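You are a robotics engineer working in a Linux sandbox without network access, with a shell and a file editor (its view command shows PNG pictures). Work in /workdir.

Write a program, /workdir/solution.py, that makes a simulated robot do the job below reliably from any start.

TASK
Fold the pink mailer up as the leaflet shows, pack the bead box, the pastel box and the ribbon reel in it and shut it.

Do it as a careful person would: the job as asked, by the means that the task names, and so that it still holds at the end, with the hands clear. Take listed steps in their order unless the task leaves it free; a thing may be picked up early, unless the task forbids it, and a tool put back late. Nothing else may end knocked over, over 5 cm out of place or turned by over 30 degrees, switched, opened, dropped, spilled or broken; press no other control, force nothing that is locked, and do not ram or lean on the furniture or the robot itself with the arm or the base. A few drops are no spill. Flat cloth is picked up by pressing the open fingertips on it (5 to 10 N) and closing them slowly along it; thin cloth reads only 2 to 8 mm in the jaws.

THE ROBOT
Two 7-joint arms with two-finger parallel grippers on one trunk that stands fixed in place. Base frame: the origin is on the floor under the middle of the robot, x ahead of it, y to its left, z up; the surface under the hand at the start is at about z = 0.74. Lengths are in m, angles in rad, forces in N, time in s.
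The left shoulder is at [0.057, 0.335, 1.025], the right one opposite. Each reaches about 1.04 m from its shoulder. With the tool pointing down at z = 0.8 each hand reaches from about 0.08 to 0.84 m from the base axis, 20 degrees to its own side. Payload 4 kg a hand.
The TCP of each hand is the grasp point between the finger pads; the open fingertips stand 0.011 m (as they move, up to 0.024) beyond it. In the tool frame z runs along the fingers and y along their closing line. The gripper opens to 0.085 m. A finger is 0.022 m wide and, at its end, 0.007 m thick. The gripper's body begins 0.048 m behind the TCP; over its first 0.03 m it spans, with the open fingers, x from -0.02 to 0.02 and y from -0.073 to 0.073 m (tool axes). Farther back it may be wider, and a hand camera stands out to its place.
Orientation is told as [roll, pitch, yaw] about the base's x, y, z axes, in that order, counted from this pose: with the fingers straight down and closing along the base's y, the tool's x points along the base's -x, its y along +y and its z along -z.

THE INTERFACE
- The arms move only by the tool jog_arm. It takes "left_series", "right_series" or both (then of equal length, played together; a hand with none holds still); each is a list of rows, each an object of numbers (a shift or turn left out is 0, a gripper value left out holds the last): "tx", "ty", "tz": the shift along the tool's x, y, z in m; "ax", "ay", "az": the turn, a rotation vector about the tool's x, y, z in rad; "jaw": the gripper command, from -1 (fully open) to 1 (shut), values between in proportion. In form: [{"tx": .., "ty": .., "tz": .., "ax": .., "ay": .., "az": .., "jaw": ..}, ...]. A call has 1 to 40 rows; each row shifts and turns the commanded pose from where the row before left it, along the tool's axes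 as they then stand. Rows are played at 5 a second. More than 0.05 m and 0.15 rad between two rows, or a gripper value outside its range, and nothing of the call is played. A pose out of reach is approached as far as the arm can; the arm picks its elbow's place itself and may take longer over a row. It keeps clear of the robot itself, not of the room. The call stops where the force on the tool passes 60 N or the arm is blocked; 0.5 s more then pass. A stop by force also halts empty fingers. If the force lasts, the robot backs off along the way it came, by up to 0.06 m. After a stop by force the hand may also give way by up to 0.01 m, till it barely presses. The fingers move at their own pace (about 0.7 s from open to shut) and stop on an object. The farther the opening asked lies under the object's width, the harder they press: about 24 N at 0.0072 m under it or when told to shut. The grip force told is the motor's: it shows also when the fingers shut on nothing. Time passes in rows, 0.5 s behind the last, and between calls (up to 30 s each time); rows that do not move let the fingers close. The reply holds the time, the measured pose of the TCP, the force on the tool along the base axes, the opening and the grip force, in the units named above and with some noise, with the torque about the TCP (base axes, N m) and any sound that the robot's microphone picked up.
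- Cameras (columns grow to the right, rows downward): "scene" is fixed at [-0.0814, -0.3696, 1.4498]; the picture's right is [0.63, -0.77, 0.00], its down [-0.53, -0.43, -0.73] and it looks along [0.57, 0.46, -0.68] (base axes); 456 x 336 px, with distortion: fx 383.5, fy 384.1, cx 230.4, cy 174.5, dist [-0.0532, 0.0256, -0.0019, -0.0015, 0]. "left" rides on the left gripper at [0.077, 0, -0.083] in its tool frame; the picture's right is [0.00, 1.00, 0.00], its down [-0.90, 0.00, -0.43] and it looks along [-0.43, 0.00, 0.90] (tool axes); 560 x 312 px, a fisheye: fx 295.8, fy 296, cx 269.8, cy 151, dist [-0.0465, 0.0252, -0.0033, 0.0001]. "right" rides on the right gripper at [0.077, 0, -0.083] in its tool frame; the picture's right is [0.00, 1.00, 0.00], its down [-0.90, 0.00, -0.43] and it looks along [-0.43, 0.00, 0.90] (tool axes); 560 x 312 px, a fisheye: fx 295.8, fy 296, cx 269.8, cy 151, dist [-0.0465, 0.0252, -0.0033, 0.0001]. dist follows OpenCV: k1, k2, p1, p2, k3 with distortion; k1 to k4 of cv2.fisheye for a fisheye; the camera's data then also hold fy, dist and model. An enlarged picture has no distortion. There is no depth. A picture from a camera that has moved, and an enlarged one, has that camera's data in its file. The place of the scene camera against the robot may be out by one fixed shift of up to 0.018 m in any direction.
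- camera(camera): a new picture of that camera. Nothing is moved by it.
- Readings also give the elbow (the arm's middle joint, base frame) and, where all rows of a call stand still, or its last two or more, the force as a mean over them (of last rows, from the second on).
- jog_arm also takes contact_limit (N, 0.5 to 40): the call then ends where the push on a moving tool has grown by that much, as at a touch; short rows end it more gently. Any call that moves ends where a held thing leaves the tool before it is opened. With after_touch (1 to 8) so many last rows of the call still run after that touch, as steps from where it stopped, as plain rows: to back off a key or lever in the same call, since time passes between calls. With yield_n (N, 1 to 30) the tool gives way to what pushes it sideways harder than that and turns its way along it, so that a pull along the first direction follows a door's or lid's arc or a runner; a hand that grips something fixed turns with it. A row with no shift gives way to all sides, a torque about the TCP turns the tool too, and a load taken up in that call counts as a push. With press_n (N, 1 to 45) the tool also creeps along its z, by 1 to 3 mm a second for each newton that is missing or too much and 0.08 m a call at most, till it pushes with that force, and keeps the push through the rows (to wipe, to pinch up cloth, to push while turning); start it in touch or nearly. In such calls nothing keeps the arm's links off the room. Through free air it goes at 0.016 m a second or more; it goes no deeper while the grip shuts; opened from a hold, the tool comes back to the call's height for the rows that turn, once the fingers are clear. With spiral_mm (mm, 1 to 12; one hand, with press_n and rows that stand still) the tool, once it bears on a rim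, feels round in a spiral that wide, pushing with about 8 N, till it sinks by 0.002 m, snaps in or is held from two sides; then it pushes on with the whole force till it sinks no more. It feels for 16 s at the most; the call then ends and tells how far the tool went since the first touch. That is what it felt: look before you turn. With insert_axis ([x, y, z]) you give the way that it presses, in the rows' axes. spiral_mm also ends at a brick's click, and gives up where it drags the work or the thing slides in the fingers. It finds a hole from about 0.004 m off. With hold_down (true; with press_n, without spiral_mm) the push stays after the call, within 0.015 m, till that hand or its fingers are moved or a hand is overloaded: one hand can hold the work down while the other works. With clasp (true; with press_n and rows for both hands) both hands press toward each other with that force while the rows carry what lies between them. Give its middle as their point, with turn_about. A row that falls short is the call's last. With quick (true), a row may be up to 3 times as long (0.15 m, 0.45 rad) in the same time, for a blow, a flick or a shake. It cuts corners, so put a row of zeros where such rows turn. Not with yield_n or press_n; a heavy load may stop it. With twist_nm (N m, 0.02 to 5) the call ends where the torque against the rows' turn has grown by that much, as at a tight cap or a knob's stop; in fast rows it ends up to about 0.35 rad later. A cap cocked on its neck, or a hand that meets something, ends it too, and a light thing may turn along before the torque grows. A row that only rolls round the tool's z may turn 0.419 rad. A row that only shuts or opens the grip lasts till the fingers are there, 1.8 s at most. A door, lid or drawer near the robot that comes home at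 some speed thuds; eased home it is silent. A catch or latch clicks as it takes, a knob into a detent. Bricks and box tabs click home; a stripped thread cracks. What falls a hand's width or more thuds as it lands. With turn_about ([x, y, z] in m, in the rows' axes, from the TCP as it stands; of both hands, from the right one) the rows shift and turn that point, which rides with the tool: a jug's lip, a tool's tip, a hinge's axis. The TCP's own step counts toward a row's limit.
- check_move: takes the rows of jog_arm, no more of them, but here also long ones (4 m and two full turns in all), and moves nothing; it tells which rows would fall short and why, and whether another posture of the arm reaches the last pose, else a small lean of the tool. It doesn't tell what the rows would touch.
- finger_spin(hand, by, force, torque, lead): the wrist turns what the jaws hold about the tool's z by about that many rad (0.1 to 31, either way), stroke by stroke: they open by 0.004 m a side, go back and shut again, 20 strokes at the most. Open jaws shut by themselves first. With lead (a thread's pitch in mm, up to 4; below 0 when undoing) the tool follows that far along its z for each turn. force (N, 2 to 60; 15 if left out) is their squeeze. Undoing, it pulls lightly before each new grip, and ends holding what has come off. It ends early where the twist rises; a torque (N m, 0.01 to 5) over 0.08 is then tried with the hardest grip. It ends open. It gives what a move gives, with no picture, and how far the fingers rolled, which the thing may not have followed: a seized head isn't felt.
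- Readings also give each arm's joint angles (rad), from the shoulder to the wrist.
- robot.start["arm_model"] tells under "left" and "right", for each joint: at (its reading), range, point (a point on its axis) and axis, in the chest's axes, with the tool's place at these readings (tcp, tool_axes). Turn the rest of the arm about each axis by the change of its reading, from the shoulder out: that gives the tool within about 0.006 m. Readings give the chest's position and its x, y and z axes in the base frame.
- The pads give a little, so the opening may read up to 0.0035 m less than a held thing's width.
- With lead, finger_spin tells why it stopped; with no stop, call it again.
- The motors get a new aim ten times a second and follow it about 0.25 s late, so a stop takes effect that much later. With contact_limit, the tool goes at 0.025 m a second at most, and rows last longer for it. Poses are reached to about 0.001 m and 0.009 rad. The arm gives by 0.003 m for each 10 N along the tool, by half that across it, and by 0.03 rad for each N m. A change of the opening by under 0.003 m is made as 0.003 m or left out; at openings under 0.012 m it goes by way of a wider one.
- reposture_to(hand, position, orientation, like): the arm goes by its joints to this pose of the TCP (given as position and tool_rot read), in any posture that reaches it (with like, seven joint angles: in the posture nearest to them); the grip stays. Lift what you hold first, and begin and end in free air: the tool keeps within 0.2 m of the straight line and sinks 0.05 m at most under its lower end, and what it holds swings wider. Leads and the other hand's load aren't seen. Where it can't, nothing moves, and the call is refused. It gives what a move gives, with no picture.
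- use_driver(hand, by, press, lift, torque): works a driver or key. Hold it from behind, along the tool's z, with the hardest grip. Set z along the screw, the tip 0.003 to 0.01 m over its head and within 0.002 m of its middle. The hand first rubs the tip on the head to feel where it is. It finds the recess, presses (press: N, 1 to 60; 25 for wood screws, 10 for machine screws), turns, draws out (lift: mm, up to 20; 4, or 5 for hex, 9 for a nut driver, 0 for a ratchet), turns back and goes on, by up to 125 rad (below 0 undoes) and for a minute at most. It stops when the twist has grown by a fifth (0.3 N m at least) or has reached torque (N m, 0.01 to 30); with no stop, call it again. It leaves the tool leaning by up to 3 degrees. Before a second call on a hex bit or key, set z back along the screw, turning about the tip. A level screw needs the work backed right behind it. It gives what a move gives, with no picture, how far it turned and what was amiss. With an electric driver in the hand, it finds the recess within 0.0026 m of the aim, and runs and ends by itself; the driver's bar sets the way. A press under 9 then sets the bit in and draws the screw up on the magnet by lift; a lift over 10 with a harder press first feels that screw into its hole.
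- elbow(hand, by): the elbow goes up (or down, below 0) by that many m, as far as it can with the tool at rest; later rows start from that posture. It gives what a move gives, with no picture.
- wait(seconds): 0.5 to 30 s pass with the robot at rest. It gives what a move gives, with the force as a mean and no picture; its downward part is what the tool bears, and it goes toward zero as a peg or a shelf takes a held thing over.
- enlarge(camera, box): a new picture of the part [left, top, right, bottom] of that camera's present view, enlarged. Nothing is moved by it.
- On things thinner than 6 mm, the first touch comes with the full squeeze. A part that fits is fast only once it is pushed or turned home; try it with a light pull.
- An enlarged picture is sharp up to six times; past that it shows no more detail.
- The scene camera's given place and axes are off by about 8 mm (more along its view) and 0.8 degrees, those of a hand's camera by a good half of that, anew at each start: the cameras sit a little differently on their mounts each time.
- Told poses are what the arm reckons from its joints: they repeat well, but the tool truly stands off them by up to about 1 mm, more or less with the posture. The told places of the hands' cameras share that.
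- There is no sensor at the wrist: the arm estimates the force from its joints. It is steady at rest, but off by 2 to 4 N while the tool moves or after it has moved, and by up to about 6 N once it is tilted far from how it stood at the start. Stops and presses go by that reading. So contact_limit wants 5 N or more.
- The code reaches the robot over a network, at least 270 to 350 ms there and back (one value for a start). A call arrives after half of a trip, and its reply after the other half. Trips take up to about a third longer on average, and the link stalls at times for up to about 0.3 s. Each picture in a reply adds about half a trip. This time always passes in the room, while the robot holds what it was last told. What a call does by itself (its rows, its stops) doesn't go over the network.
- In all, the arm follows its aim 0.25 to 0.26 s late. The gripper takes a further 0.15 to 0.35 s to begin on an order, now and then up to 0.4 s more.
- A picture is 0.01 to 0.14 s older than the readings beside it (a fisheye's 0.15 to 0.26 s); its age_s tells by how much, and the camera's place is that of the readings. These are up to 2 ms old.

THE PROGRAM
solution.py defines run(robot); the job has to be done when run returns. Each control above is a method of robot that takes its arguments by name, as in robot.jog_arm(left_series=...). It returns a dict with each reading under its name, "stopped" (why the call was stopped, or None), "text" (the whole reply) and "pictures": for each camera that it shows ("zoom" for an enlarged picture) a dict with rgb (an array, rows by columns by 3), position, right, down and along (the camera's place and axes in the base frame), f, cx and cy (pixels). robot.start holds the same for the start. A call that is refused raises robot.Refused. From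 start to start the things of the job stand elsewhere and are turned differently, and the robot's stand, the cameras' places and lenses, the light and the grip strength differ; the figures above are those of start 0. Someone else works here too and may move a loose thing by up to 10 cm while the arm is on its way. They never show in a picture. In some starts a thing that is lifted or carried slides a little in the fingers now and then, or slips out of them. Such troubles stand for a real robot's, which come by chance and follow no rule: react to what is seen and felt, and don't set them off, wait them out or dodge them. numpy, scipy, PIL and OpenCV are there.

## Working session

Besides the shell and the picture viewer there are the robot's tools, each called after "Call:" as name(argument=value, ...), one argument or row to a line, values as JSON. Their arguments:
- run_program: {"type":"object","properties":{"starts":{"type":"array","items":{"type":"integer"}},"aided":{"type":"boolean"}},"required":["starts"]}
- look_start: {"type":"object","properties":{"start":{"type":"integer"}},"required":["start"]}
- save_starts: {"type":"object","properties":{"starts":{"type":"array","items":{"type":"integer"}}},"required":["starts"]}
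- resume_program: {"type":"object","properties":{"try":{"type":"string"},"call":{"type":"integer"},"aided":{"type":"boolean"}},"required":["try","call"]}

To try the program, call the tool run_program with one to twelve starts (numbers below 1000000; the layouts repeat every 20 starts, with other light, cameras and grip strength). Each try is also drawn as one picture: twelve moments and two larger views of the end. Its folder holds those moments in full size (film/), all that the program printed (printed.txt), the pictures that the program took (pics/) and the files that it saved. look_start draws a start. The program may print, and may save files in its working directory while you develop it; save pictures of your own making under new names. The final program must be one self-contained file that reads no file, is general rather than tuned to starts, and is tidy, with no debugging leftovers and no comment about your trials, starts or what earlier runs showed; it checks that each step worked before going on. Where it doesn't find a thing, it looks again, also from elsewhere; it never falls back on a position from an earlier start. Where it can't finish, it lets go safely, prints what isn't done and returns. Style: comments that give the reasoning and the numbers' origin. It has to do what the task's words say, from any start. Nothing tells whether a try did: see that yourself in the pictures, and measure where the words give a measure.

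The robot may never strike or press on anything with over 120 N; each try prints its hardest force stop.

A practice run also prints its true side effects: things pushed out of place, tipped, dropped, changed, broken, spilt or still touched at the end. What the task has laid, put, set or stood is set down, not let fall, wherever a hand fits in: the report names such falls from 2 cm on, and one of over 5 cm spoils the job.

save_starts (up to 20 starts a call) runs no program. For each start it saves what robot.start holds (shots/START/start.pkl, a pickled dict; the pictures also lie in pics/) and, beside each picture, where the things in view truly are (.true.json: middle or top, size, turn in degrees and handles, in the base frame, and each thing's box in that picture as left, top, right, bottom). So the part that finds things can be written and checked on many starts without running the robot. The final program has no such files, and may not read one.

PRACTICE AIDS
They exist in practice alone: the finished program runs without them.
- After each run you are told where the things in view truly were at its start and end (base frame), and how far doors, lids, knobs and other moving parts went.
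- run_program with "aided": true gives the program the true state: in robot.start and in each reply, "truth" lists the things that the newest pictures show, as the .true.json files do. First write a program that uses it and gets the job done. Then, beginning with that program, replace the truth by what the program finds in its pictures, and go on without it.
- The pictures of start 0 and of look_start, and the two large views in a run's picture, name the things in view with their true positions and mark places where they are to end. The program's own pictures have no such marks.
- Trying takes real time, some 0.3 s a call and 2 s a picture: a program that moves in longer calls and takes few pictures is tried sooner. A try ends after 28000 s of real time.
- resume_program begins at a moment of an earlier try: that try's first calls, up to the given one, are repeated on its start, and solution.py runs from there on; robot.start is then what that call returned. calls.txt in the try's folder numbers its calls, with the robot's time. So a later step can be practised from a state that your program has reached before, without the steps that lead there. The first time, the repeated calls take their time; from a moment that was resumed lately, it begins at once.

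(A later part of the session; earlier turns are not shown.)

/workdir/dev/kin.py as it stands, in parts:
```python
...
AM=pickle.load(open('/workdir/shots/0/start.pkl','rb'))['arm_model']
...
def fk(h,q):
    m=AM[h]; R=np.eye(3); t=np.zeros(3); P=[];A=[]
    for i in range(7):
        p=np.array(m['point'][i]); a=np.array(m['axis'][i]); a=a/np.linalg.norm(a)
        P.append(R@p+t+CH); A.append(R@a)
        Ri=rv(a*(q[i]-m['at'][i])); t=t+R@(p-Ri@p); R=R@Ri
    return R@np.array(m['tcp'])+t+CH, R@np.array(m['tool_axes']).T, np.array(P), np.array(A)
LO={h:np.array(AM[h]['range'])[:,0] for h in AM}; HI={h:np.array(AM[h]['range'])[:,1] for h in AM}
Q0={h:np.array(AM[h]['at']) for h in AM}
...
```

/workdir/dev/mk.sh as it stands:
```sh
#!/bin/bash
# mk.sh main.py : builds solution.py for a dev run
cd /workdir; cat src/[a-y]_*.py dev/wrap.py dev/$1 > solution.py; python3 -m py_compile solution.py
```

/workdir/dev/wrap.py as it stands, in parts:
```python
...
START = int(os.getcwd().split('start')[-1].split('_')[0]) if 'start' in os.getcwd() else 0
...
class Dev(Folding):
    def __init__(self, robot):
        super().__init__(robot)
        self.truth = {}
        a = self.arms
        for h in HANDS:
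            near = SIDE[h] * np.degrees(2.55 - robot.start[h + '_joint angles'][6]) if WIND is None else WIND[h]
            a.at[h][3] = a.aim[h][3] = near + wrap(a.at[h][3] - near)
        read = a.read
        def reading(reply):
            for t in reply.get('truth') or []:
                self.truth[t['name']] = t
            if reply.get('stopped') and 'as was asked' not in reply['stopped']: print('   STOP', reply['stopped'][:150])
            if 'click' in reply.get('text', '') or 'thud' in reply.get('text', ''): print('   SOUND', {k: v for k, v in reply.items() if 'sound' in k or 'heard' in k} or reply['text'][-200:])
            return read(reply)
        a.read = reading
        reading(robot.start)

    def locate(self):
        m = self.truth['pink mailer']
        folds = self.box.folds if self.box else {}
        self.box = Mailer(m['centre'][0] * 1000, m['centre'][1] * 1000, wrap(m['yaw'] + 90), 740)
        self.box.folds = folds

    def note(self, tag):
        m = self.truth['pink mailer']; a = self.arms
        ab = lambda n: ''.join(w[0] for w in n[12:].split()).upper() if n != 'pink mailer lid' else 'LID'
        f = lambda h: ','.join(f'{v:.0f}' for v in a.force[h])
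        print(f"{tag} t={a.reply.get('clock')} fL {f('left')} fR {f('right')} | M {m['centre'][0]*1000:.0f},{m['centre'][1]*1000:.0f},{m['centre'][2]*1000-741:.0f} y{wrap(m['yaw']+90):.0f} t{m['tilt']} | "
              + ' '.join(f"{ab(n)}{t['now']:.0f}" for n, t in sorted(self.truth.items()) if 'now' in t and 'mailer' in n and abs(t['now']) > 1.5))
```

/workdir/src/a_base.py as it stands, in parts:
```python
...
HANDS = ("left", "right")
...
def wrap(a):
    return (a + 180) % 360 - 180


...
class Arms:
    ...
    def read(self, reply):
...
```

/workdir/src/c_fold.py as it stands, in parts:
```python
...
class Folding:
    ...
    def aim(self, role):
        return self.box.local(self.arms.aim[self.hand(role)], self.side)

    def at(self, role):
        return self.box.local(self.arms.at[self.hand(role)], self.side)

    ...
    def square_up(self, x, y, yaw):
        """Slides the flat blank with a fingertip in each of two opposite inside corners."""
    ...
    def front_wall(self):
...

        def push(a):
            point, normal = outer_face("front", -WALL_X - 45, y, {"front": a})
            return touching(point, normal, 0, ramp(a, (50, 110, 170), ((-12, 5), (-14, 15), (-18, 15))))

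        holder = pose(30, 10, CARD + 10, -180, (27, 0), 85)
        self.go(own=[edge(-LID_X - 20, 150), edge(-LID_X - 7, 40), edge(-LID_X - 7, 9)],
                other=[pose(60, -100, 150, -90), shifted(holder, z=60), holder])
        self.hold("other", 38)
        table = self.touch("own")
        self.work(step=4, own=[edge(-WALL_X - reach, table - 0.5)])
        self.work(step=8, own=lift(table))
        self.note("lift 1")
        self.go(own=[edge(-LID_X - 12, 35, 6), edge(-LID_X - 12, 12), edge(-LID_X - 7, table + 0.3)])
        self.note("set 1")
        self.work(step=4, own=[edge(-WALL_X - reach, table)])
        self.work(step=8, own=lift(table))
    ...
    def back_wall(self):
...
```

Call:
run_program(
  starts=[11,3],
  aided=true,
)

```text
start 11: the program crashed; ended at 28 s after 12 calls; force stops 1, the hardest at 60 N; side effects: order box is still touched; picture: runs/020_start11/film.png
truly, at the start (base frame, m): pink mailer middle [0.406, 0.041, 0.741], turned -82.0 degrees; bead box middle [0.427, -0.313, 0.749], turned 42.0 degrees; pink mailer inside top [0.41, 0.041, 0.743], turned -82.0 degrees; pastel box middle [0.556, 0.334, 0.748], turned -3.0 degrees; ribbon reel middle [0.589, -0.267, 0.749], turned 51.0 degrees; pink mailer left back ear middle [0.479, 0.168, 0.741], turned to 0.0 degrees (shut 90.0, open 0.0); pink mailer left lid wing middle [0.57, 0.169, 0.741], turned to 0.0 degrees (shut 90.0, open 0.0); pink mailer left outer wall middle [0.389, 0.165, 0.741], turned to -0.0 degrees (shut 90.0, open 0.0); pink mailer left wall top middle [0.385, 0.199, 0.741], turned to 0.0 degrees (shut 90.0, open 0.0); pink mailer left inner wall middle [0.38, 0.233, 0.741], turned to 0.0 degrees (shut 90.0, open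 0.0); pink mailer back wall middle [0.495, 0.053, 0.741], turned to -0.0 degrees (shut 90.0, open 0.0); pink mailer lid middle [0.584, 0.064, 0.741], turned to -0.0 degrees (shut 90.0, open 0.0); pink mailer tuck flap middle [0.668, 0.076, 0.741], turned to -0.0 degrees (shut 90.0, open 0.0); pink mailer right inner wall middle [0.431, -0.152, 0.741], turned to 0.0 degrees (shut 90.0, open 0.0); pink mailer left front ear middle [0.302, 0.144, 0.741], turned to -0.0 degrees (shut 90.0, open 0.0); pink mailer right wall top middle [0.427, -0.118, 0.741], turned to 0.0 degrees (shut 90.0, open 0.0)
truly, at the end (base frame, m): pink mailer middle [0.422, 0.0, 0.741], turned -90.0 degrees; bead box middle [0.427, -0.313, 0.749], turned 42.0 degrees; pink mailer inside top [0.426, 0.0, 0.743], turned -90.0 degrees; pastel box middle [0.556, 0.334, 0.748], turned -3.0 degrees; ribbon reel middle [0.589, -0.267, 0.749], turned 51.0 degrees; pink mailer front wall middle [0.331, -0.001, 0.742], turned to 0.1 degrees (shut 90.0, open 0.0); pink mailer back wall middle [0.512, 0.0, 0.742], turned to 0.0 degrees (shut 90.0, open 0.0); pink mailer left front ear middle [0.332, 0.116, 0.742], turned to 0.2 degrees (shut 90.0, open 0.0); pink mailer left back ear middle [0.51, 0.116, 0.742], turned to 0.3 degrees (shut 90.0, open 0.0); pink mailer left outer wall middle [0.421, 0.125, 0.742], turned to 0.2 degrees (shut 90.0, open 0.0); pink mailer right back ear middle [0.511, -0.116, 0.742], turned to 0.3 degrees (shut 90.0, open 0.0); pink mailer right outer wall middle [0.422, -0.125, 0.742], turned to 0.4 degrees (shut 90.0, open 0.0); pink mailer lid middle [0.601, 0.0, 0.742], turned to -0.1 degrees (shut 90.0, open 0.0); pink mailer left wall top middle [0.421, 0.159, 0.742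], turned to -0.0 degrees (shut 90.0, open 0.0); pink mailer right front ear middle [0.333, -0.117, 0.742], turned to 0.3 degrees (shut 90.0, open 0.0); pink mailer left lid wing middle [0.601, 0.105, 0.742], turned to 0.1 degrees (shut 90.0, open 0.0)
truly, parts that move: pink mailer left back ear turns from 90 (shut) to 0 (open) degrees: 0 at the start, 0 to 0.3 on the way, 0.3 at the end; pink mailer left lid wing turns from 90 (shut) to 0 (open) degrees: 0 at the start, 0 to 0.1 on the way, 0.1 at the end; pink mailer left outer wall turns from 90 (shut) to 0 (open) degrees: -0 at the start, -0 to 0.3 on the way, 0.2 at the end; pink mailer left wall top turns from 90 (shut) to 0 (open) degrees: 0 at the start, 0 to 0 on the way, -0 at the end; pink mailer left inner wall turns from 90 (shut) to 0 (open) degrees: 0 at the start, 0 to 0 on the way, 0 at the end; pink mailer back wall turns from 90 (shut) to 0 (open) degrees: -0 at the start, -0 to 0.1 on the way, 0 at the end; pink mailer lid turns from 90 (shut) to 0 (open) degrees: -0 at the start, -0.2 to -0 on the way, -0.1 at the end; pink mailer tuck flap turns from 90 (shut) to 0 (open) degrees: -0 at the start, -0 to -0 on the way, -0 at the end
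start t=0.0 fL 0,0,0 fR 0,0,0 | M 406,41,0 y8 t0 | 
squared t=14.1 fL 0,0,2 fR -1,2,0 | M 417,-2,1 y1 t0 | 
   STOP stopped in row 3 (right hand): the force on the tool passed its limit at 60 N (the readings are from after the stop); the commanded pose is now the me
Traceback (most recent call last):
  File "solution.py", line 497, in run
    j.front_wall(); j.locate()
    ~~~~~~~~~~~~^^
  File "solution.py", line 396, in front_wall
    self.work(step=8, own=lift(table))
    ~~~~~~~~~^^^^^^^^^^^^^^^^^^^^^^^^^
  File "solution.py", line 341, in work
    raise Trouble("a move was stopped: " + stopped)
<run_path>.Trouble: a move was stopped: stopped in row 3 (right hand): the force on the tool passed its limit at 60 N (the readings are from after the stop); the commanded pose is now the measured one

start 3: the program crashed; ended at 21 s after 9 calls; force stops 0; side effects: none; picture: runs/020_start3/film.png
truly, at the start (base frame, m): pink mailer middle [0.367, -0.047, 0.741], turned -91.0 degrees; bead box middle [0.429, -0.339, 0.749], turned -127.0 degrees; pink mailer inside top [0.371, -0.047, 0.743], turned -91.0 degrees; pastel box middle [0.508, 0.242, 0.748], turned 124.0 degrees; ribbon reel middle [0.54, -0.253, 0.749], turned -97.0 degrees; pink mailer left lid wing middle [0.549, 0.055, 0.741], turned to 0.0 degrees (shut 90.0, open 0.0); pink mailer left back ear middle [0.458, 0.067, 0.741], turned to 0.0 degrees (shut 90.0, open 0.0); pink mailer left inner wall middle [0.371, 0.147, 0.741], turned to 0.0 degrees (shut 90.0, open 0.0); pink mailer left wall top middle [0.37, 0.113, 0.741], turned to 0.0 degrees (shut 90.0, open 0.0); pink mailer left outer wall middle [0.369, 0.078, 0.741], turned to -0.0 degrees (shut 90.0, open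 0.0); pink mailer right inner wall middle [0.363, -0.241, 0.741], turned to 0.0 degrees (shut 90.0, open 0.0); pink mailer lid middle [0.546, -0.05, 0.741], turned to -0.0 degrees (shut 90.0, open 0.0); pink mailer right wall top middle [0.364, -0.207, 0.741], turned to 0.0 degrees (shut 90.0, open 0.0); pink mailer back wall middle [0.458, -0.049, 0.741], turned to -0.0 degrees (shut 90.0, open 0.0); pink mailer right back ear middle [0.454, -0.165, 0.741], turned to 0.0 degrees (shut 90.0, open 0.0); pink mailer right outer wall middle [0.365, -0.172, 0.741], turned to -0.0 degrees (shut 90.0, open 0.0)
truly, at the end (base frame, m): pink mailer middle [0.361, -0.019, 0.741], turned -92.0 degrees; bead box middle [0.429, -0.339, 0.749], turned -127.0 degrees; pink mailer inside top [0.365, -0.019, 0.743], turned -92.0 degrees; pastel box middle [0.508, 0.242, 0.748], turned 124.0 degrees; ribbon reel middle [0.54, -0.253, 0.749], turned -97.0 degrees; pink mailer front wall middle [0.271, -0.016, 0.742], turned to 0.1 degrees (shut 90.0, open 0.0); pink mailer left front ear middle [0.276, 0.1, 0.742], turned to 0.0 degrees (shut 90.0, open 0.0); pink mailer back wall middle [0.452, -0.022, 0.742], turned to 0.0 degrees (shut 90.0, open 0.0); pink mailer right back ear middle [0.446, -0.138, 0.742], turned to -0.0 degrees (shut 90.0, open 0.0); pink mailer right outer wall middle [0.357, -0.144, 0.742], turned to 0.0 degrees (shut 90.0, open 0.0); pink mailer left back ear middle [0.455, 0.094, 0.742], turned to 0.0 degrees (shut 90.0, open 0.0); pink mailer lid middle [0.541, -0.025, 0.742], turned to -0.0 degrees (shut 90.0, open 0.0); pink mailer left outer wall middle [0.366, 0.106, 0.741], turned to -0.0 degrees (shut 90.0, open 0.0); pink mailer right front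 ear middle [0.268, -0.132, 0.742], turned to 0.0 degrees (shut 90.0, open 0.0); pink mailer right wall top middle [0.356, -0.179, 0.742], turned to 0.3 degrees (shut 90.0, open 0.0); pink mailer right lid wing middle [0.538, -0.131, 0.742], turned to 0.0 degrees (shut 90.0, open 0.0)
truly, parts that move: pink mailer left lid wing turns from 90 (shut) to 0 (open) degrees: 0 at the start, 0 to 0 on the way, 0 at the end; pink mailer left back ear turns from 90 (shut) to 0 (open) degrees: 0 at the start, 0 to 0 on the way, 0 at the end; pink mailer left inner wall turns from 90 (shut) to 0 (open) degrees: 0 at the start, 0 to 0 on the way, -0 at the end; pink mailer left wall top turns from 90 (shut) to 0 (open) degrees: 0 at the start, 0 to 0 on the way, 0 at the end; pink mailer left outer wall turns from 90 (shut) to 0 (open) degrees: -0 at the start, -0 to -0 on the way, -0 at the end; pink mailer right inner wall turns from 90 (shut) to 0 (open) degrees: 0 at the start, 0 to 0 on the way, -0 at the end; pink mailer lid turns from 90 (shut) to 0 (open) degrees: -0 at the start, -0 to -0 on the way, -0 at the end; pink mailer right wall top turns from 90 (shut) to 0 (open) degrees: 0 at the start, 0 to 0.3 on the way, 0.3 at the end
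start t=0.0 fL 0,0,0 fR 0,0,0 | M 367,-47,0 y-1 t0 | 
squared t=13.1 fL -0,-0,0 fR -0,-0,-0 | M 361,-19,0 y-2 t0 | 
Traceback (most recent call last):
  File "solution.py", line 497, in run
    j.front_wall(); j.locate()
    ~~~~~~~~~~~~^^
  File "solution.py", line 391, in front_wall
    self.go(own=[edge(-LID_X - 20, 150), edge(-LID_X - 7, 40), edge(-LID_X - 7, 9)],
    ~~~~~~~^^^^^^^^^^^^^^^^^^^^^^^^^^^^^^^^^^^^^^^^^^^^^^^^^^^^^^^^^^^^^^^^^^^^^^^^^
  File "solution.py", line 335, in go
    self.arms.travel(self.ways(roles), step)
    ~~~~~~~~~~~~~~~~^^^^^^^^^^^^^^^^^^^^^^^^
  File "solution.py", line 202, in travel
    raise Trouble("a pose is out of reach")
<run_path>.Trouble: a pose is out of reach
```

```bash
cd /workdir; ls runs/020_start3 runs/020_start3/film; cat runs/020_start3/calls.txt; python3 - <<'E'
s=open('dev/wrap.py').read()
s=s.replace("            return read(reply)\n","""            r = read(reply); self.n += 1
            with open('log.txt', 'a') as f:
                f.write(f"{self.n} t={reply.get('clock')} " + ' | '.join(f"{h[0].upper()} aim {a.aim[h]} off {a.at[h]-a.aim[h]} f {a.force[h]}" for h in HANDS) + ' | ' + self.state() + '\\n      ' + ' / '.join(l for l in reply.get('text', '').split('\\n') if not any(l.startswith(k) for k in ('left_', 'right_', 'chest', 'clock', 'truth')))[:400] + '\\n')
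            return r
""").replace("        self.truth = {}\n","        self.truth = {}; self.n = -1\n")
a=s.index("    def note(self, tag):")
s=s[:a]+'''    def state(self):
        m = self.truth['pink mailer']
        ab = lambda n: ''.join(w[0] for w in n[12:].split()).upper() if n != 'pink mailer lid' else 'LID'
        return (f"M {m['centre'][0]*1000:.0f},{m['centre'][1]*1000:.0f},{m['centre'][2]*1000-741:.0f} y{wrap(m['yaw']+90):.0f} t{m['tilt']} | "
              + ' '.join(f"{ab(n)}{t['now']:.0f}" for n, t in sorted(self.truth.items()) if 'now' in t and 'mailer' in n and abs(t['now']) > 1.5))

    def note(self, tag):
        a = self.arms; f = lambda h: ','.join(f'{v:.0f}' for v in a.force[h])
        print(f"#{self.n} {tag} t={a.reply.get('clock')} fL {f('left')} fR {f('right')} | {self.state()}")


def guarded(robot, body):
    j = Dev(robot)
    try:
        body(j)
    except Trouble as e:
        import traceback
        print('TROUBLE', e, [f'{t.name}:{t.lineno}' for t in traceback.extract_tb(e.__traceback__)][2:]); j.note('at trouble')
'''
open('dev/wrap.py','w').write(s)
E
```

```text
runs/020_start3:
calls.txt
film
film.png
pics
printed.txt
solution.py

runs/020_start3/film:
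00_0s.png
01_0s.png
02_7s.png
03_7s.png
04_7s.png
05_13s.png
06_13s.png
07_18s.png
08_18s.png
09_18s.png
10_21s.png
11_21s.png
1 2.9 s jog_arm
2 4.8 s jog_arm
3 6.7 s jog_arm
4 8.8 s jog_arm
5 11.2 s jog_arm
6 13.1 s jog_arm
7 18.3 s jog_arm
8 19.8 s jog_arm
9 21.1 s jog_arm
```

View /workdir/runs/020_start3/film.png

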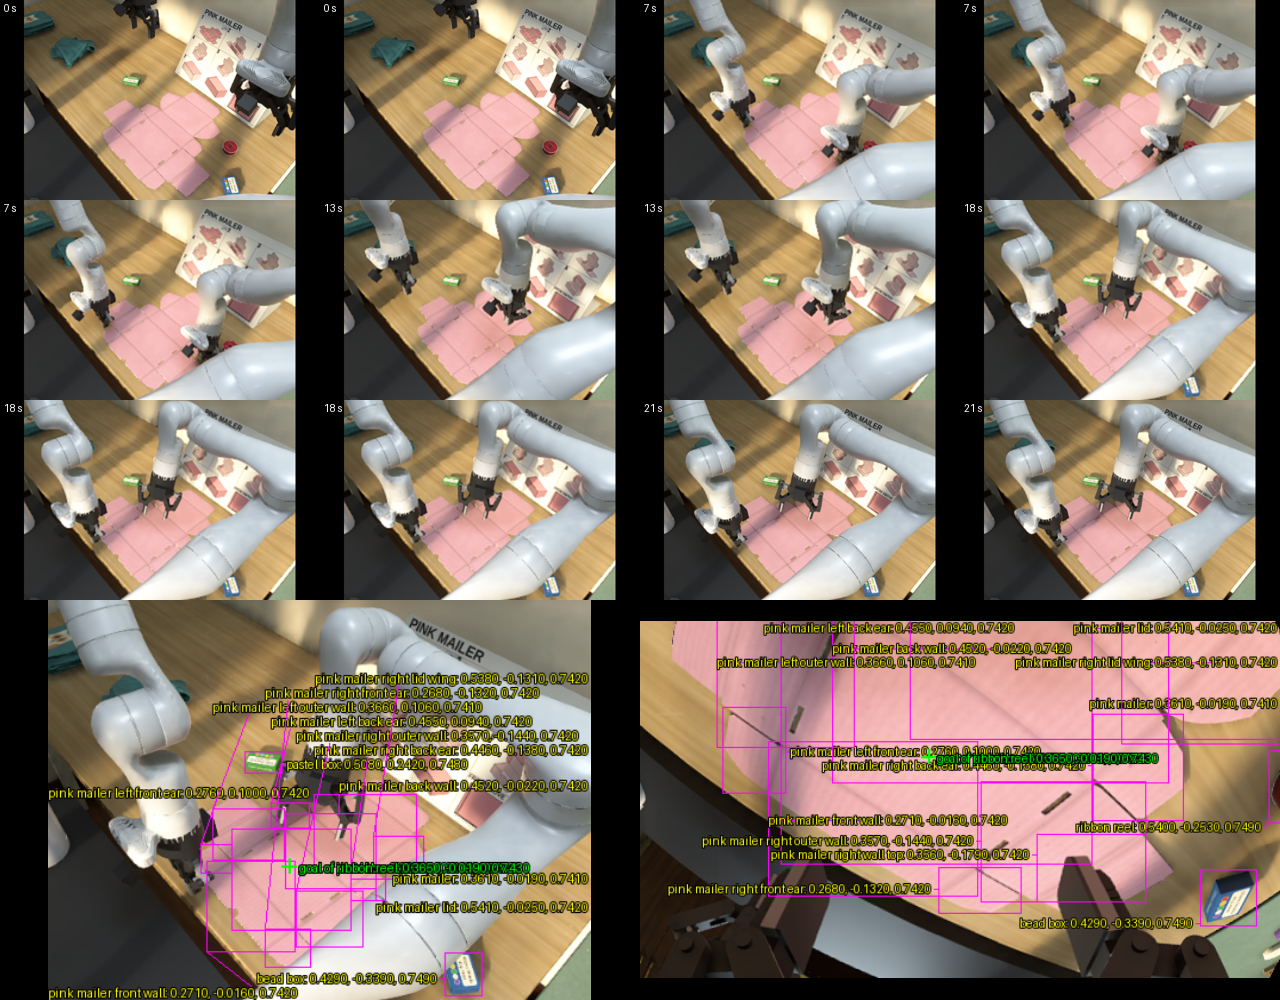

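```bash
cd /workdir; cat > dev/m1.py <<'E'
WIND = None
XC = {11: 417, 3: 350}[START % 20]
def body(j):
    j.locate(); j.note('start')
    j.square_up(XC, 0, 0); j.note('squared'); j.locate()
    j.front_wall(); j.locate()
    j.back_wall()
def run(robot): guarded(robot, body)
E
sed -i 's/self.hold("other", 38)/self.hold("other", 30)/' src/c_fold.py; dev/mk.sh m1.py
```

```text
(no output)
```

Call:
run_program(
  starts=[11,3],
  aided=true,
)

```text
start 11: the program ran to its end; ended at 29 s after 12 calls; force stops 1, the hardest at 60 N; side effects: order box is still touched; picture: runs/021_start11/film.png
truly, at the start (base frame, m): pink mailer middle [0.406, 0.041, 0.741], turned -82.0 degrees; bead box middle [0.427, -0.313, 0.749], turned 42.0 degrees; pink mailer inside top [0.41, 0.041, 0.743], turned -82.0 degrees; pastel box middle [0.556, 0.334, 0.748], turned -3.0 degrees; ribbon reel middle [0.589, -0.267, 0.749], turned 51.0 degrees; pink mailer left back ear middle [0.479, 0.168, 0.741], turned to 0.0 degrees (shut 90.0, open 0.0); pink mailer left lid wing middle [0.57, 0.169, 0.741], turned to 0.0 degrees (shut 90.0, open 0.0); pink mailer left outer wall middle [0.389, 0.165, 0.741], turned to -0.0 degrees (shut 90.0, open 0.0); pink mailer left wall top middle [0.385, 0.199, 0.741], turned to 0.0 degrees (shut 90.0, open 0.0); pink mailer left inner wall middle [0.38, 0.233, 0.741], turned to 0.0 degrees (shut 90.0, open 0.0); pink mailer back wall middle [0.495, 0.053, 0.741], turned to -0.0 degrees (shut 90.0, open 0.0); pink mailer lid middle [0.584, 0.064, 0.741], turned to -0.0 degrees (shut 90.0, open 0.0); pink mailer tuck flap middle [0.668, 0.076, 0.741], turned to -0.0 degrees (shut 90.0, open 0.0); pink mailer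 right inner wall middle [0.431, -0.152, 0.741], turned to 0.0 degrees (shut 90.0, open 0.0); pink mailer left front ear middle [0.302, 0.144, 0.741], turned to -0.0 degrees (shut 90.0, open 0.0); pink mailer right wall top middle [0.427, -0.118, 0.741], turned to 0.0 degrees (shut 90.0, open 0.0)
truly, at the end (base frame, m): pink mailer middle [0.42, -0.001, 0.742], turned -90.0 degrees; bead box middle [0.427, -0.313, 0.749], turned 42.0 degrees; pink mailer inside top [0.424, -0.001, 0.743], turned -90.0 degrees; pastel box middle [0.556, 0.334, 0.748], turned -3.0 degrees; ribbon reel middle [0.589, -0.267, 0.749], turned 51.0 degrees; pink mailer back wall middle [0.51, -0.001, 0.741], turned to 0.0 degrees (shut 90.0, open 0.0); pink mailer front wall middle [0.329, -0.002, 0.742], turned to -0.0 degrees (shut 90.0, open 0.0); pink mailer left front ear middle [0.33, 0.115, 0.742], turned to 0.0 degrees (shut 90.0, open 0.0); pink mailer left back ear middle [0.509, 0.115, 0.742], turned to 0.3 degrees (shut 90.0, open 0.0); pink mailer left outer wall middle [0.419, 0.124, 0.742], turned to 0.3 degrees (shut 90.0, open 0.0); pink mailer right back ear middle [0.509, -0.117, 0.742], turned to 0.2 degrees (shut 90.0, open 0.0); pink mailer right outer wall middle [0.42, -0.126, 0.742], turned to 0.6 degrees (shut 90.0, open 0.0); pink mailer lid middle [0.599, -0.001, 0.742], turned to -0.0 degrees (shut 90.0, open 0.0); pink mailer left wall top middle [0.419, 0.158, 0.742], turned to -0.0 degrees (shut 90.0, open 0.0); pink mailer right front ear middle [0.331, -0.118, 0.742], turned to 0.1 degrees (shut 90.0, open 0.0); pink mailer left lid wing middle [0.6, 0.104, 0.742], turned to 0.0 degrees (shut 90.0, open 0.0)
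truly, parts that move: pink mailer left back ear turns from 90 (shut) to 0 (open) degrees: 0 at the start, 0 to 0.3 on the way, 0.3 at the end; pink mailer left lid wing turns from 90 (shut) to 0 (open) degrees: 0 at the start, 0 to 0 on the way, 0 at the end; pink mailer left outer wall turns from 90 (shut) to 0 (open) degrees: -0 at the start, -0 to 0.4 on the way, 0.3 at the end; pink mailer left wall top turns from 90 (shut) to 0 (open) degrees: 0 at the start, 0 to 0 on the way, -0 at the end; pink mailer left inner wall turns from 90 (shut) to 0 (open) degrees: 0 at the start, 0 to 0 on the way, 0 at the end; pink mailer back wall turns from 90 (shut) to 0 (open) degrees: -0 at the start, -0 to 0.1 on the way, 0 at the end; pink mailer lid turns from 90 (shut) to 0 (open) degrees: -0 at the start, -0.1 to -0 on the way, -0 at the end; pink mailer tuck flap turns from 90 (shut) to 0 (open) degrees: -0 at the start, -0 to -0 on the way, -0 at the end
#0 start t=0.0 fL 0,0,0 fR 0,0,0 | M 406,41,0 y8 t0 | 
#6 squared t=13.4 fL -0,-0,2 fR -1,2,-0 | M 416,-3,1 y1 t0 | 
   STOP stopped in row 7 (right hand): the force on the tool passed its limit at 60 N (the readings are from after the stop); the commanded pose is now the me
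TROUBLE a move was stopped: stopped in row 7 (right hand): the force on the tool passed its limit at 60 N (the readings are from after the stop); the commanded pose is now the measured one ['front_wall:396', 'work:341']
#12 at trouble t=28.5 fL -2,1,2 fR -1,0,3 | M 420,-1,1 y0 t0 |

start 3: the program ran to its end; ended at 22 s after 9 calls; force stops 0; side effects: none; picture: runs/021_start3/film.png
truly, at the start (base frame, m): pink mailer middle [0.367, -0.047, 0.741], turned -91.0 degrees; bead box middle [0.429, -0.339, 0.749], turned -127.0 degrees; pink mailer inside top [0.371, -0.047, 0.743], turned -91.0 degrees; pastel box middle [0.508, 0.242, 0.748], turned 124.0 degrees; ribbon reel middle [0.54, -0.253, 0.749], turned -97.0 degrees; pink mailer left lid wing middle [0.549, 0.055, 0.741], turned to 0.0 degrees (shut 90.0, open 0.0); pink mailer left back ear middle [0.458, 0.067, 0.741], turned to 0.0 degrees (shut 90.0, open 0.0); pink mailer left inner wall middle [0.371, 0.147, 0.741], turned to 0.0 degrees (shut 90.0, open 0.0); pink mailer left wall top middle [0.37, 0.113, 0.741], turned to 0.0 degrees (shut 90.0, open 0.0); pink mailer left outer wall middle [0.369, 0.078, 0.741], turned to -0.0 degrees (shut 90.0, open 0.0); pink mailer right inner wall middle [0.363, -0.241, 0.741], turned to 0.0 degrees (shut 90.0, open 0.0); pink mailer lid middle [0.546, -0.05, 0.741], turned to -0.0 degrees (shut 90.0, open 0.0); pink mailer right wall top middle [0.364, -0.207, 0.741], turned to 0.0 degrees (shut 90.0, open 0.0); pink mailer back wall middle [0.458, -0.049, 0.741], turned to -0.0 degrees (shut 90.0, open 0.0); pink mailer right back ear middle [0.454, -0.165, 0.741], turned to 0.0 degrees (shut 90.0, open 0.0); pink mailer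 right outer wall middle [0.365, -0.172, 0.741], turned to -0.0 degrees (shut 90.0, open 0.0)
truly, at the end (base frame, m): pink mailer middle [0.361, -0.02, 0.742], turned -92.0 degrees; bead box middle [0.429, -0.339, 0.749], turned -127.0 degrees; pink mailer inside top [0.365, -0.02, 0.743], turned -92.0 degrees; pastel box middle [0.508, 0.242, 0.748], turned 124.0 degrees; ribbon reel middle [0.54, -0.253, 0.749], turned -97.0 degrees; pink mailer front wall middle [0.271, -0.017, 0.742], turned to 0.0 degrees (shut 90.0, open 0.0); pink mailer back wall middle [0.452, -0.023, 0.741], turned to 0.0 degrees (shut 90.0, open 0.0); pink mailer left front ear middle [0.276, 0.099, 0.742], turned to 0.0 degrees (shut 90.0, open 0.0); pink mailer right back ear middle [0.446, -0.139, 0.742], turned to 0.0 degrees (shut 90.0, open 0.0); pink mailer right outer wall middle [0.357, -0.145, 0.741], turned to -0.0 degrees (shut 90.0, open 0.0); pink mailer left back ear middle [0.455, 0.093, 0.742], turned to 0.0 degrees (shut 90.0, open 0.0); pink mailer right front ear middle [0.268, -0.133, 0.742], turned to 0.0 degrees (shut 90.0, open 0.0); pink mailer lid middle [0.541, -0.026, 0.742], turned to 0.0 degrees (shut 90.0, open 0.0); pink mailer left outer wall middle [0.366, 0.105, 0.742], turned to -0.0 degrees (shut 90.0, open 0.0); pink mailer right wall top middle [0.356, -0.18, 0.742], turned to 0.3 degrees (shut 90.0, open 0.0); pink mailer right lid wing middle [0.538, -0.132, 0.742], turned to 0.0 degrees (shut 90.0, open 0.0)
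truly, parts that move: pink mailer left lid wing turns from 90 (shut) to 0 (open) degrees: 0 at the start, 0 to 0 on the way, 0 at the end; pink mailer left back ear turns from 90 (shut) to 0 (open) degrees: 0 at the start, 0 to 0 on the way, 0 at the end; pink mailer left inner wall turns from 90 (shut) to 0 (open) degrees: 0 at the start, 0 to 0 on the way, -0 at the end; pink mailer left wall top turns from 90 (shut) to 0 (open) degrees: 0 at the start, 0 to 0 on the way, 0 at the end; pink mailer left outer wall turns from 90 (shut) to 0 (open) degrees: -0 at the start, -0 to -0 on the way, -0 at the end; pink mailer right inner wall turns from 90 (shut) to 0 (open) degrees: 0 at the start, 0 to 0 on the way, 0 at the end; pink mailer lid turns from 90 (shut) to 0 (open) degrees: -0 at the start, -0 to -0 on the way, 0 at the end; pink mailer right wall top turns from 90 (shut) to 0 (open) degrees: 0 at the start, 0 to 0.3 on the way, 0.3 at the end
#0 start t=0.0 fL 0,0,0 fR 0,0,0 | M 367,-47,0 y-1 t0 | 
#6 squared t=13.1 fL 0,-0,-0 fR 1,0,0 | M 361,-20,1 y-2 t0 | 
TROUBLE a pose is out of reach ['front_wall:391', 'go:335', 'travel:202']
#9 at trouble t=21.4 fL 0,-1,1 fR 0,0,1 | M 361,-20,1 y-2 t0 |
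```

```bash
cd /workdir; cut -c1-260 runs/021_start11/log.txt; cut -c1-330 runs/021_start3/log.txt
```

```text
0 t=0.0 L aim [ 509.   189.8 1001.8    0.    -0.    -0.    85.3] off [0. 0. 0. 0. 0. 0. 0.] f [0. 0. 0.] | R aim [ 514.3 -297.9 1022.5    0.    -0.1   -0.    85.3] off [0. 0. 0. 0. 0. 0. 0.] f [0. 0. 0.] | M 406,41,0 y8 t0 | 
      
1 t=3.4 L aim [465.5 214.  752.    8.    0.    0.    0. ] off [-0.4  0.2 -0.2 -0.2  0.1 -0.   0. ] f [0.9 1.  2.9] | R aim [ 346.5 -132.   752.     8.     0.     0.     0. ] off [ 0.9  0.7  0.3 -0.1  0.1  0.2  0. ] f [ 0.  -0.5  0.7] | M 406,41,0 y8 t0 | 
      left joints allow a turn about the tool's z of: [1.396, -6.283] / right joints allow a turn about the tool's z of: [6.283, -1.571]
2 t=5.3 L aim [465.4 214.  726.9   7.9   0.   -0.    0. ] off [ 0.6  0.8 13.4 -0.1  0.1 -0.   0. ] f [0.5 1.3 3.7] | R aim [ 346.9 -131.7  752.1    8.     0.1    0.1    0. ] off [ 0.5  0.3  0.2 -0.1  0.   0.1  0. ] f [-0.1 -0.6  0.5] | M 406,41,0 y8 t0 | 
      left joints allow a turn about the tool's z of: [1.396, -6.283] / stopped in row 5 (left hand): the force on the tool changed by as much as was asked; the commanded pose now lies on the row's line, as far along as the tool got
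3 t=7.1 L aim [466.  214.8 740.3   7.8   0.1  -0.    0. ] off [ 0.1 -0.1  0.   0.   0.   0.   0. ] f [1.  1.5 3.2] | R aim [ 346.9 -131.7  727.1    8.     0.1    0.1    0. ] off [ 0.5  0.  13.4 -0.1  0.1  0.1  0. ] f [ 1.3 -0.8  2.9] | M 406,41,0 y8 t0 | 
      right joints allow a turn about the tool's z of: [6.283, -1.571] / stopped in row 5 (right hand): the force on the tool changed by as much as was asked; the commanded pose now lies on the row's line, as far along as the tool got
4 t=9.1 L aim [455.  200.1 741.1   8.    0.    0.    0. ] off [ 0.2  0.5  0.  -0.2  0.  -0.2  0. ] f [1.2 4.2 2.7] | R aim [ 357.  -118.1  741.3    8.     0.     0.     0. ] off [-0.5  0.3  0.4 -0.1  0.3  0.2  0. ] f [-0.4 -2.3  3.7] | M 406,41,1 y8 t0 | 
      left joints allow a turn about the tool's z of: [1.396, -6.283] / right joints allow a turn about the tool's z of: [6.283, -1.571]
5 t=11.5 L aim [487.7 150.7 741.1   0.    0.    0.    0. ] off [-0.5 -0.4 -0.3 -0.   0.1 -0.3  0. ] f [0.1 2.3 3.4] | R aim [ 346.3 -150.7  741.3    0.     0.     0.     0. ] off [ 0.2  1.7  1.5  0.  -0.2 -0.2  0. ] f [1.3 3.6 5.3] | M 417,-1,1 y1 t0 | 
      left joints allow a turn about the tool's z of: [1.222, -6.283] / right joints allow a turn about the tool's z of: [6.283, -1.745]
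6 t=13.4 L aim [492. 155. 890.   0.   0.   0.   0.] off [-1.  -0.1  0.3  0.  -0.1 -0.2  0. ] f [-0.2 -0.3  1.5] | R aim [ 342. -155.  890.    0.    0.    0.    0.] off [-0.5  0.4 -1.   0.  -0.3 -0.1  0. ] f [-0.7  2.  -0.2] | M 416,-3,1 y1 t0 | 
      left joints allow a turn about the tool's z of: [1.222, -6.283] / right joints allow a turn about the tool's z of: [5.76, -1.92]
7 t=20.1 L aim [275.5  24.6 749.    1.    0.    0.    0. ] off [ 0.2 -0.5  0.1  0.  -0.1  0.3  0. ] f [0.5 1.3 3. ] | R aim [ 445.8    7.5  753.  -179.    27.     0.5   85. ] off [-1.   0.2  0.2 -0.2 -0.  -0.1  0.3] f [-0.4  0.2  1.4] | M 416,-3,1 y1 t0 | 
      left joints allow a turn about the tool's z of: [2.094, -5.934] / right joints allow a turn about the tool's z of: [2.793, -4.189]
8 t=21.7 L aim [275.6  24.4 749.    1.   -0.    0.1   0. ] off [ 0.1 -0.2  0.1  0.  -0.1  0.1  0. ] f [0.5 1.2 3.2] | R aim [ 445.4    7.6  728.1 -179.1   27.     0.4   85. ] off [-0.3  0.6 19.6 -0.  -0.  -0.   0.3] f [-0.9  0.3  2.1] | M 416,-3,0 y1 t0 | 
      right joints allow a turn about the tool's z of: [2.793, -4.189] / stopped in row 4 (right hand): the force on the tool changed by as much as was asked; the commanded pose now lies on the row's line, as far along as the tool got
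9 t=23.1 L aim [275.6  24.4 749.    1.   -0.    0.1   0. ] off [-0.2 -0.3  0.2  0.  -0.1  0.1  0. ] f [0.3 1.3 3. ] | R aim [ 445.2    8.2  747.7 -179.1   27.     0.4   85. ] off [ 0.   0.3 -0.5  0.  -0.2 -0.   0.7] f [-7.6 -4.7 29.4] | M 416,-3,0 y1 t0 | 
      right joints allow a turn about the tool's z of: [2.793, -4.189]
10 t=24.8 L aim [275.6  24.4 724.    1.   -0.    0.1   0. ] off [-0.5 -0.  16.3  0.   0.   0.1  0. ] f [0.3 0.8 3.1] | R aim [ 445.2    8.5  747.2 -179.1   26.8    0.4   85. ] off [ 0.1  0.1 -0.1  0.  -0.   0.1  0.7] f [-8.  -5.2 31.5] | M 416,-3,0 y1 t0 | 
      left joints allow a turn about the tool's z of: [2.094, -6.283] / stopped in row 5 (left hand): the force on the tool changed by as much as was asked; the commanded pose now lies on the row's line, as far along as the tool got
11 t=26.4 L aim [290.5  24.8 739.8   1.    0.    0.    0. ] off [-5.1 -0.2  0.6 -0.2  0.5  0.1  0. ] f [-10.    1.8   5.4] | R aim [ 445.2    8.5  747.2 -179.1   26.8    0.4   85. ] off [ 2.5  0.8 -0.2  0.  -0.3  0.1  1. ] f [-3.8 -2.9 29.1] | M 419,-2,0 y0 t0
      left joints allow a turn about the tool's z of: [1.92, -6.283]
12 t=28.5 L aim [303.6  25.  773.5   1.  -12.   -0.2   0. ] off [-15.    0.2 -19.9  -0.5   7.8  -0.1   0. ] f [-2.4  0.8  2.2] | R aim [ 445.2    8.5  747.2 -179.1   26.8    0.4   85. ] off [ 3.3  1.7  0.4 -0.2 -0.4  0.3  0.3] f [-1.2  0.5  3.3] | M 420,-1,1 y
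      left joints allow a turn about the tool's z of: [2.094, -5.411] / stops so far: 1, the hardest at 60 N / stopped in row 7 (right hand): the force on the tool passed its limit at 60 N (the readings are from after the stop); the commanded pose is now the m
0 t=0.0 L aim [ 519.3  159.8 1011.    -0.    -0.    -0.    85.1] off [0. 0. 0. 0. 0. 0. 0.] f [0. 0. 0.] | R aim [ 428.1 -334.8 1053.8    0.    -0.1   -0.    85.1] off [0. 0. 0. 0. 0. 0. 0.] f [0. 0. 0.] | M 367,-47,0 y-1 t0 | 
      
1 t=2.9 L aim [286.9 117.4 752.   -1.    0.    0.    0. ] off [-0.8  0.  -0.2  0.  -0.  -0.2  0. ] f [ 0.1 -0.2  0.7] | R aim [ 447.1 -211.4  752.    -1.     0.     0.     0. ] off [-0.8 -0.2  0.5  0.3  0.2 -0.3  0. ] f [-0.1  0.4  0.1] | M 367,-47,0 y-1 t0 | 
      left joints allow a turn about the tool's z of: [1.92, -6.283] / right joints allow a turn about the tool's z of: [5.411, -1.396]
2 t=4.8 L aim [286.6 117.4 726.9  -1.   -0.   -0.1   0. ] off [ 0.9  0.2 13.4  0.  -0.1 -0.1  0. ] f [-0.1 -0.4  2.5] | R aim [ 446.8 -211.5  752.2   -0.9    0.1   -0.1    0. ] off [-0.6  0.1  0.1  0.2  0.  -0.2  0. ] f [0.  0.2 0. ] | M 367,-47,0 y-1 t0 | 
      left joints allow a turn about the tool's z of: [1.92, -6.283] / stopped in row 5 (left hand): the force on the tool changed by as much as was asked; the commanded pose now lies on the row's line, as far along as the tool got
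3 t=6.7 L aim [287.4 117.7 740.3  -1.   -0.1  -0.2   0. ] off [ 0.1 -0.2  0.   0.   0.   0.   0. ] f [-0.1 -0.7  1.7] | R aim [ 446.8 -211.5  727.2   -0.9    0.1   -0.1    0. ] off [-1.2  0.4 13.7  0.2  0.  -0.1  0. ] f [-0.8  0.6  1.1] | M 367,-47,0 y-1 t0 | 
      right joints allow a turn about the tool's z of: [5.411, -1.396] / stopped in row 5 (right hand): the force on the tool changed by as much as was asked; the commanded pose now lies on the row's line, as far along as the tool got
4 t=8.8 L aim [298.9 104.9 741.1  -1.    0.    0.    0. ] off [-0.4 -0.4  0.4  0.  -0.1 -0.2  0. ] f [-0.3  0.8  1.2] | R aim [ 435.1 -198.9  741.7   -1.     0.     0.     0. ] off [ 0.7 -0.8 -0.1  0.3 -0.  -0.2  0. ] f [ 0.5 -0.8  1.6] | M 367,-47,1 y-1 t0 | 
      left joints allow a turn about the tool's z of: [1.92, -6.283] / right joints allow a turn about the tool's z of: [5.236, -1.396]
5 t=11.3 L aim [279.3 150.7 741.1   0.    0.    0.    0. ] off [-0.4 -0.6 -0.1 -0.2 -0.1 -0.1  0. ] f [ 0.  -1.4  0. ] | R aim [ 420.7 -150.7  741.7    0.     0.     0.     0. ] off [ 0.3 -0.4  2.1 -0.2 -0.1  0.1  0. ] f [-0.1 -3.7  6.5] | M 361,-20,1 y-2 t0 | 
      left joints allow a turn about the tool's z of: [1.92, -6.283] / right joints allow a turn about the tool's z of: [4.887, -1.571]
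6 t=13.1 L aim [275. 155. 890.   0.   0.   0.   0.] off [-0.3 -0.3 -0.1  0.  -0.1 -0.   0. ] f [ 0.4 -0.4 -0.1] | R aim [ 425. -155.  890.    0.    0.    0.    0.] off [ 0.7  0.1 -0.3  0.  -0.  -0.2  0. ] f [0.6 0.3 0.2] | M 361,-20,1 y-2 t0 | 
      left joints allow a turn about the tool's z of: [2.269, -5.585] / right joints allow a turn about the tool's z of: [5.411, -1.571]
7 t=18.7 L aim [222.1  14.9 749.   -2.    0.    0.    0. ] off [-1.3 -0.2 48.9  0.1  0.1  0.1  0. ] f [-0.4 -0.2  1.4] | R aim [ 391.3  -11.1  753.  -182.    27.    -0.9   85. ] off [  7.2 -24.4  76.5  18.5  -5.9  -0.2 -13.3] f [0.1 0.8 0.6] | M 361,-20,1 y-2 t0 | 
      right hand out of reach, approached as far as the arm can: row 22 (row 22: joint 1 at its end (1 is at the shoulder); short by 0.008 m and 0.07 rad) / left joints allow a turn about the tool's z of: [2.094, -5.934] / right joints allow a turn about the tool's z of: [1.92, -4.189]
8 t=20.3 L aim [222.1  14.9 749.   -2.   -0.    0.    0. ] off [-1.4 -0.  32.5  0.1  0.1  0.1  0. ] f [-0.4 -0.9  0.5] | R aim [ 391.3  -11.1  753.  -182.    27.    -0.9   85. ] off [  8.3 -23.   70.9  15.7  -5.2  -0.2   0.1] f [-0.3  0.9  0.4] | M 361,-20,1 y-2 t0 | 
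      right hand out of reach, approached as far as the arm can: row 1 (row 1: joint 1 at its end (1 is at the shoulder); short by 0.016 m and 0.07 rad) / left joints allow a turn about the tool's z of: [2.094, -5.585] / right joints allow a turn about the tool's z of: [1.92, -4.189]
9 t=21.4 L aim [222.1  14.9 749.   -2.   -0.    0.    0. ] off [-0.8  0.3 21.4  0.1  0.1  0.1  0. ] f [ 0.1 -1.1  0.8] | R aim [ 391.3  -11.1  753.  -182.    27.    -0.9   85. ] off [  7.6 -22.4  67.7  14.7  -5.   -0.6   0.1] f [0.  0.3 0.6] | M 361,-20,1 y-2 t0 | 
      right hand out of reach, approached as far as the arm can: row 1 (row 1: joint 1 at its end (1 is at the shoulder); short by 0.022 m and 0.087 rad) / left joints allow a turn about the tool's z of: [2.094, -5.411] / right joints allow a turn about the tool's z of: [1.92, -4.189]
```

```bash
cd /workdir/dev; python3 - <<'E'
import kin,pickle,numpy as np
np.set_printoptions(precision=2,suppress=True,linewidth=170)
for h in kin.AM:
    print(h,kin.LO[h],kin.HI[h]); print(np.array(kin.AM[h]['axis'])[:3]); print(kin.fk(h,kin.Q0[h])[2][[0,1,3,5]])
for s in range(20):
    S=pickle.load(open(f'/workdir/shots/{s}/start.pkl','rb'))
    print(s,np.array(S['left_position']),np.array(S['left_joint angles']),np.array(S['right_position']),np.array(S['right_joint angles']), S['chest position'])
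E
```

```text
left [-3.05 -2.2  -3.05  0.03 -3.05 -2.04 -3.05] [3.05 2.2  3.05 2.53 3.05 2.04 3.05]
[[ 0.    0.   -1.  ]
 [-0.52  0.86  0.  ]
 [ 0.34  0.2   0.92]]
[[0.06 0.33 0.9 ]
 [0.06 0.33 1.02]
 [0.19 0.42 1.41]
 [0.47 0.27 1.38]]
right [-3.05 -2.2  -3.05  0.03 -3.05 -2.04 -3.05] [3.05 2.2  3.05 2.53 3.05 2.04 3.05]
[[ 0.    0.    1.  ]
 [ 0.14  0.99  0.  ]
 [-0.54  0.08 -0.84]]
[[ 0.06 -0.33  0.9 ]
 [ 0.06 -0.34  1.02]
 [ 0.28 -0.37  1.38]
 [ 0.52 -0.17  1.31]]
0 [0.47 0.27 1.07] [-0.54  0.4  -1.01  1.46  0.34  1.46  2.67] [ 0.52 -0.17  1.  ] [-0.14  0.58 -0.81  1.4   0.42  1.34  2.46] [0.0002, 0.0, 1.025]
1 [0.51 0.19 1.04] [-0.12  0.49 -0.7   1.36  0.31  1.41  2.57] [ 0.5  -0.22  1.01] [-0.34  0.54 -0.95  1.49  0.44  1.34  2.5 ] [0.0, -0.0, 1.0247]
2 [0.53 0.14 1.01] [ 0.02  0.58 -0.66  1.31  0.35  1.37  2.47] [ 0.56 -0.3   0.98] [-0.51  0.77 -1.12  1.38  0.69  1.41  2.54] [0.0, 0.0001, 1.0246]
3 [0.52 0.16 1.02] [-0.07  0.55 -0.72  1.33  0.36  1.39  2.5 ] [ 0.43 -0.33  1.06] [ 2.1  -0.71  1.35  1.67  0.69  1.64  2.38] [0.0001, -0.0, 1.0248]
4 [0.49 0.24 1.02] [-0.34  0.46 -0.83  1.52  0.34  1.31  2.62] [ 0.55 -0.31  1.  ] [-0.53  0.69 -1.07  1.39  0.6   1.41  2.6 ] [0.0, 0.0002, 1.0248]
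5 [0.53 0.1  0.97] [ 0.17  0.63 -0.51  1.29  0.3   1.3   2.46] [ 0.48 -0.42  1.  ] [ 0.38  0.4   0.87  1.63 -0.32  1.26 -2.59] [0.0001, -0.0, 1.025]
6 [0.38 0.01 1.05] [ 0.75  0.35 -0.06  1.43  0.02  1.36  2.33] [ 0.49 -0.38  1.  ] [ 0.47  0.44  0.88  1.61 -0.35  1.26 -2.67] [0.0002, -0.0001, 1.0248]
7 [0.52 0.15 1.01] [-0.06  0.57 -0.74  1.33  0.38  1.38  2.47] [ 0.5  -0.22  1.  ] [-0.35  0.55 -0.97  1.51  0.46  1.33  2.48] [0.0001, -0.0, 1.0247]
8 [0.46 0.07 1.08] [ 0.39  0.42 -0.31  1.24  0.13  1.5   2.45] [ 0.54 -0.31  0.97] [-0.56  0.71 -1.07  1.46  0.62  1.35  2.59] [0.0001, 0.0, 1.0248]
9 [0.51 0.2  1.02] [-0.26  0.55 -0.92  1.41  0.44  1.4   2.48] [ 0.52 -0.16  0.98] [-0.08  0.59 -0.73  1.43  0.4   1.27  2.46] [0.0, -0.0002, 1.025]
10 [0.53 0.12 0.98] [ 0.09  0.6  -0.56  1.34  0.32  1.29  2.48] [ 0.48 -0.25  0.99] [-0.4   0.49 -0.9   1.59  0.4   1.25  2.57] [-0.0, -0.0001, 1.0247]
11 [0.51 0.19 1.01] [-0.09  0.49 -0.62  1.43  0.29  1.32  2.59] [ 0.51 -0.3   1.03] [-0.56  0.58 -1.09  1.42  0.51  1.44  2.62] [-0.0001, -0.0, 1.0249]
12 [0.38 0.   1.02] [ 0.74  0.37 -0.07  1.48  0.03  1.29  2.32] [ 0.51 -0.4   1.08] [ 0.5   0.48  1.09  1.37 -0.42  1.54 -2.58] [-0.0001, -0.0001, 1.0248]
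13 [0.48 0.26 1.02] [-0.19  0.35 -0.5   1.58  0.17  1.26  2.81] [ 0.45 -0.12  1.07] [ 0.17  0.35 -0.49  1.39  0.16  1.44  2.48] [-0.0, 0.0001, 1.0249]
14 [0.46 0.06 1.02] [ 0.38  0.46 -0.35  1.39  0.16  1.32  2.4 ] [ 0.53 -0.46  1.04] [ 0.29  0.55  0.96  1.36 -0.44  1.46 -2.5 ] [-0.0001, 0.0, 1.0248]
15 [0.45 0.1  1.07] [ 0.22  0.37 -0.45  1.37  0.16  1.44  2.47] [ 0.56 -0.39  0.98] [ 0.51  0.73  1.19  1.42 -0.68  1.44 -2.47] [0.0001, -0.0002, 1.0248]
16 [0.54 0.08 0.99] [ 0.01  0.81 -1.05  1.19  0.68  1.49  2.19] [ 0.45 -0.3   1.05] [-0.83  0.64 -1.54  1.58  0.64  1.54  2.42] [-0.0001, 0.0, 1.0247]
17 [0.48 0.26 1.05] [-0.4   0.4  -0.85  1.48  0.3   1.39  2.68] [ 0.5  -0.2   0.99] [-0.26  0.56 -0.87  1.51  0.44  1.28  2.48] [-0.0, -0.0, 1.0247]
18 [0.51 0.2  0.98] [-0.19  0.55 -0.78  1.51  0.4   1.24  2.5 ] [ 0.49 -0.23  0.98] [-0.41  0.59 -1.04  1.56  0.53  1.29  2.43] [-0.0, -0.0001, 1.0247]
19 [0.52 0.17 1.03] [-0.11  0.55 -0.77  1.32  0.38  1.42  2.49] [ 0.42 -0.2   1.08] [-0.51  0.39 -1.24  1.54  0.37  1.48  2.4 ] [0.0001, -0.0001, 1.0248]
```

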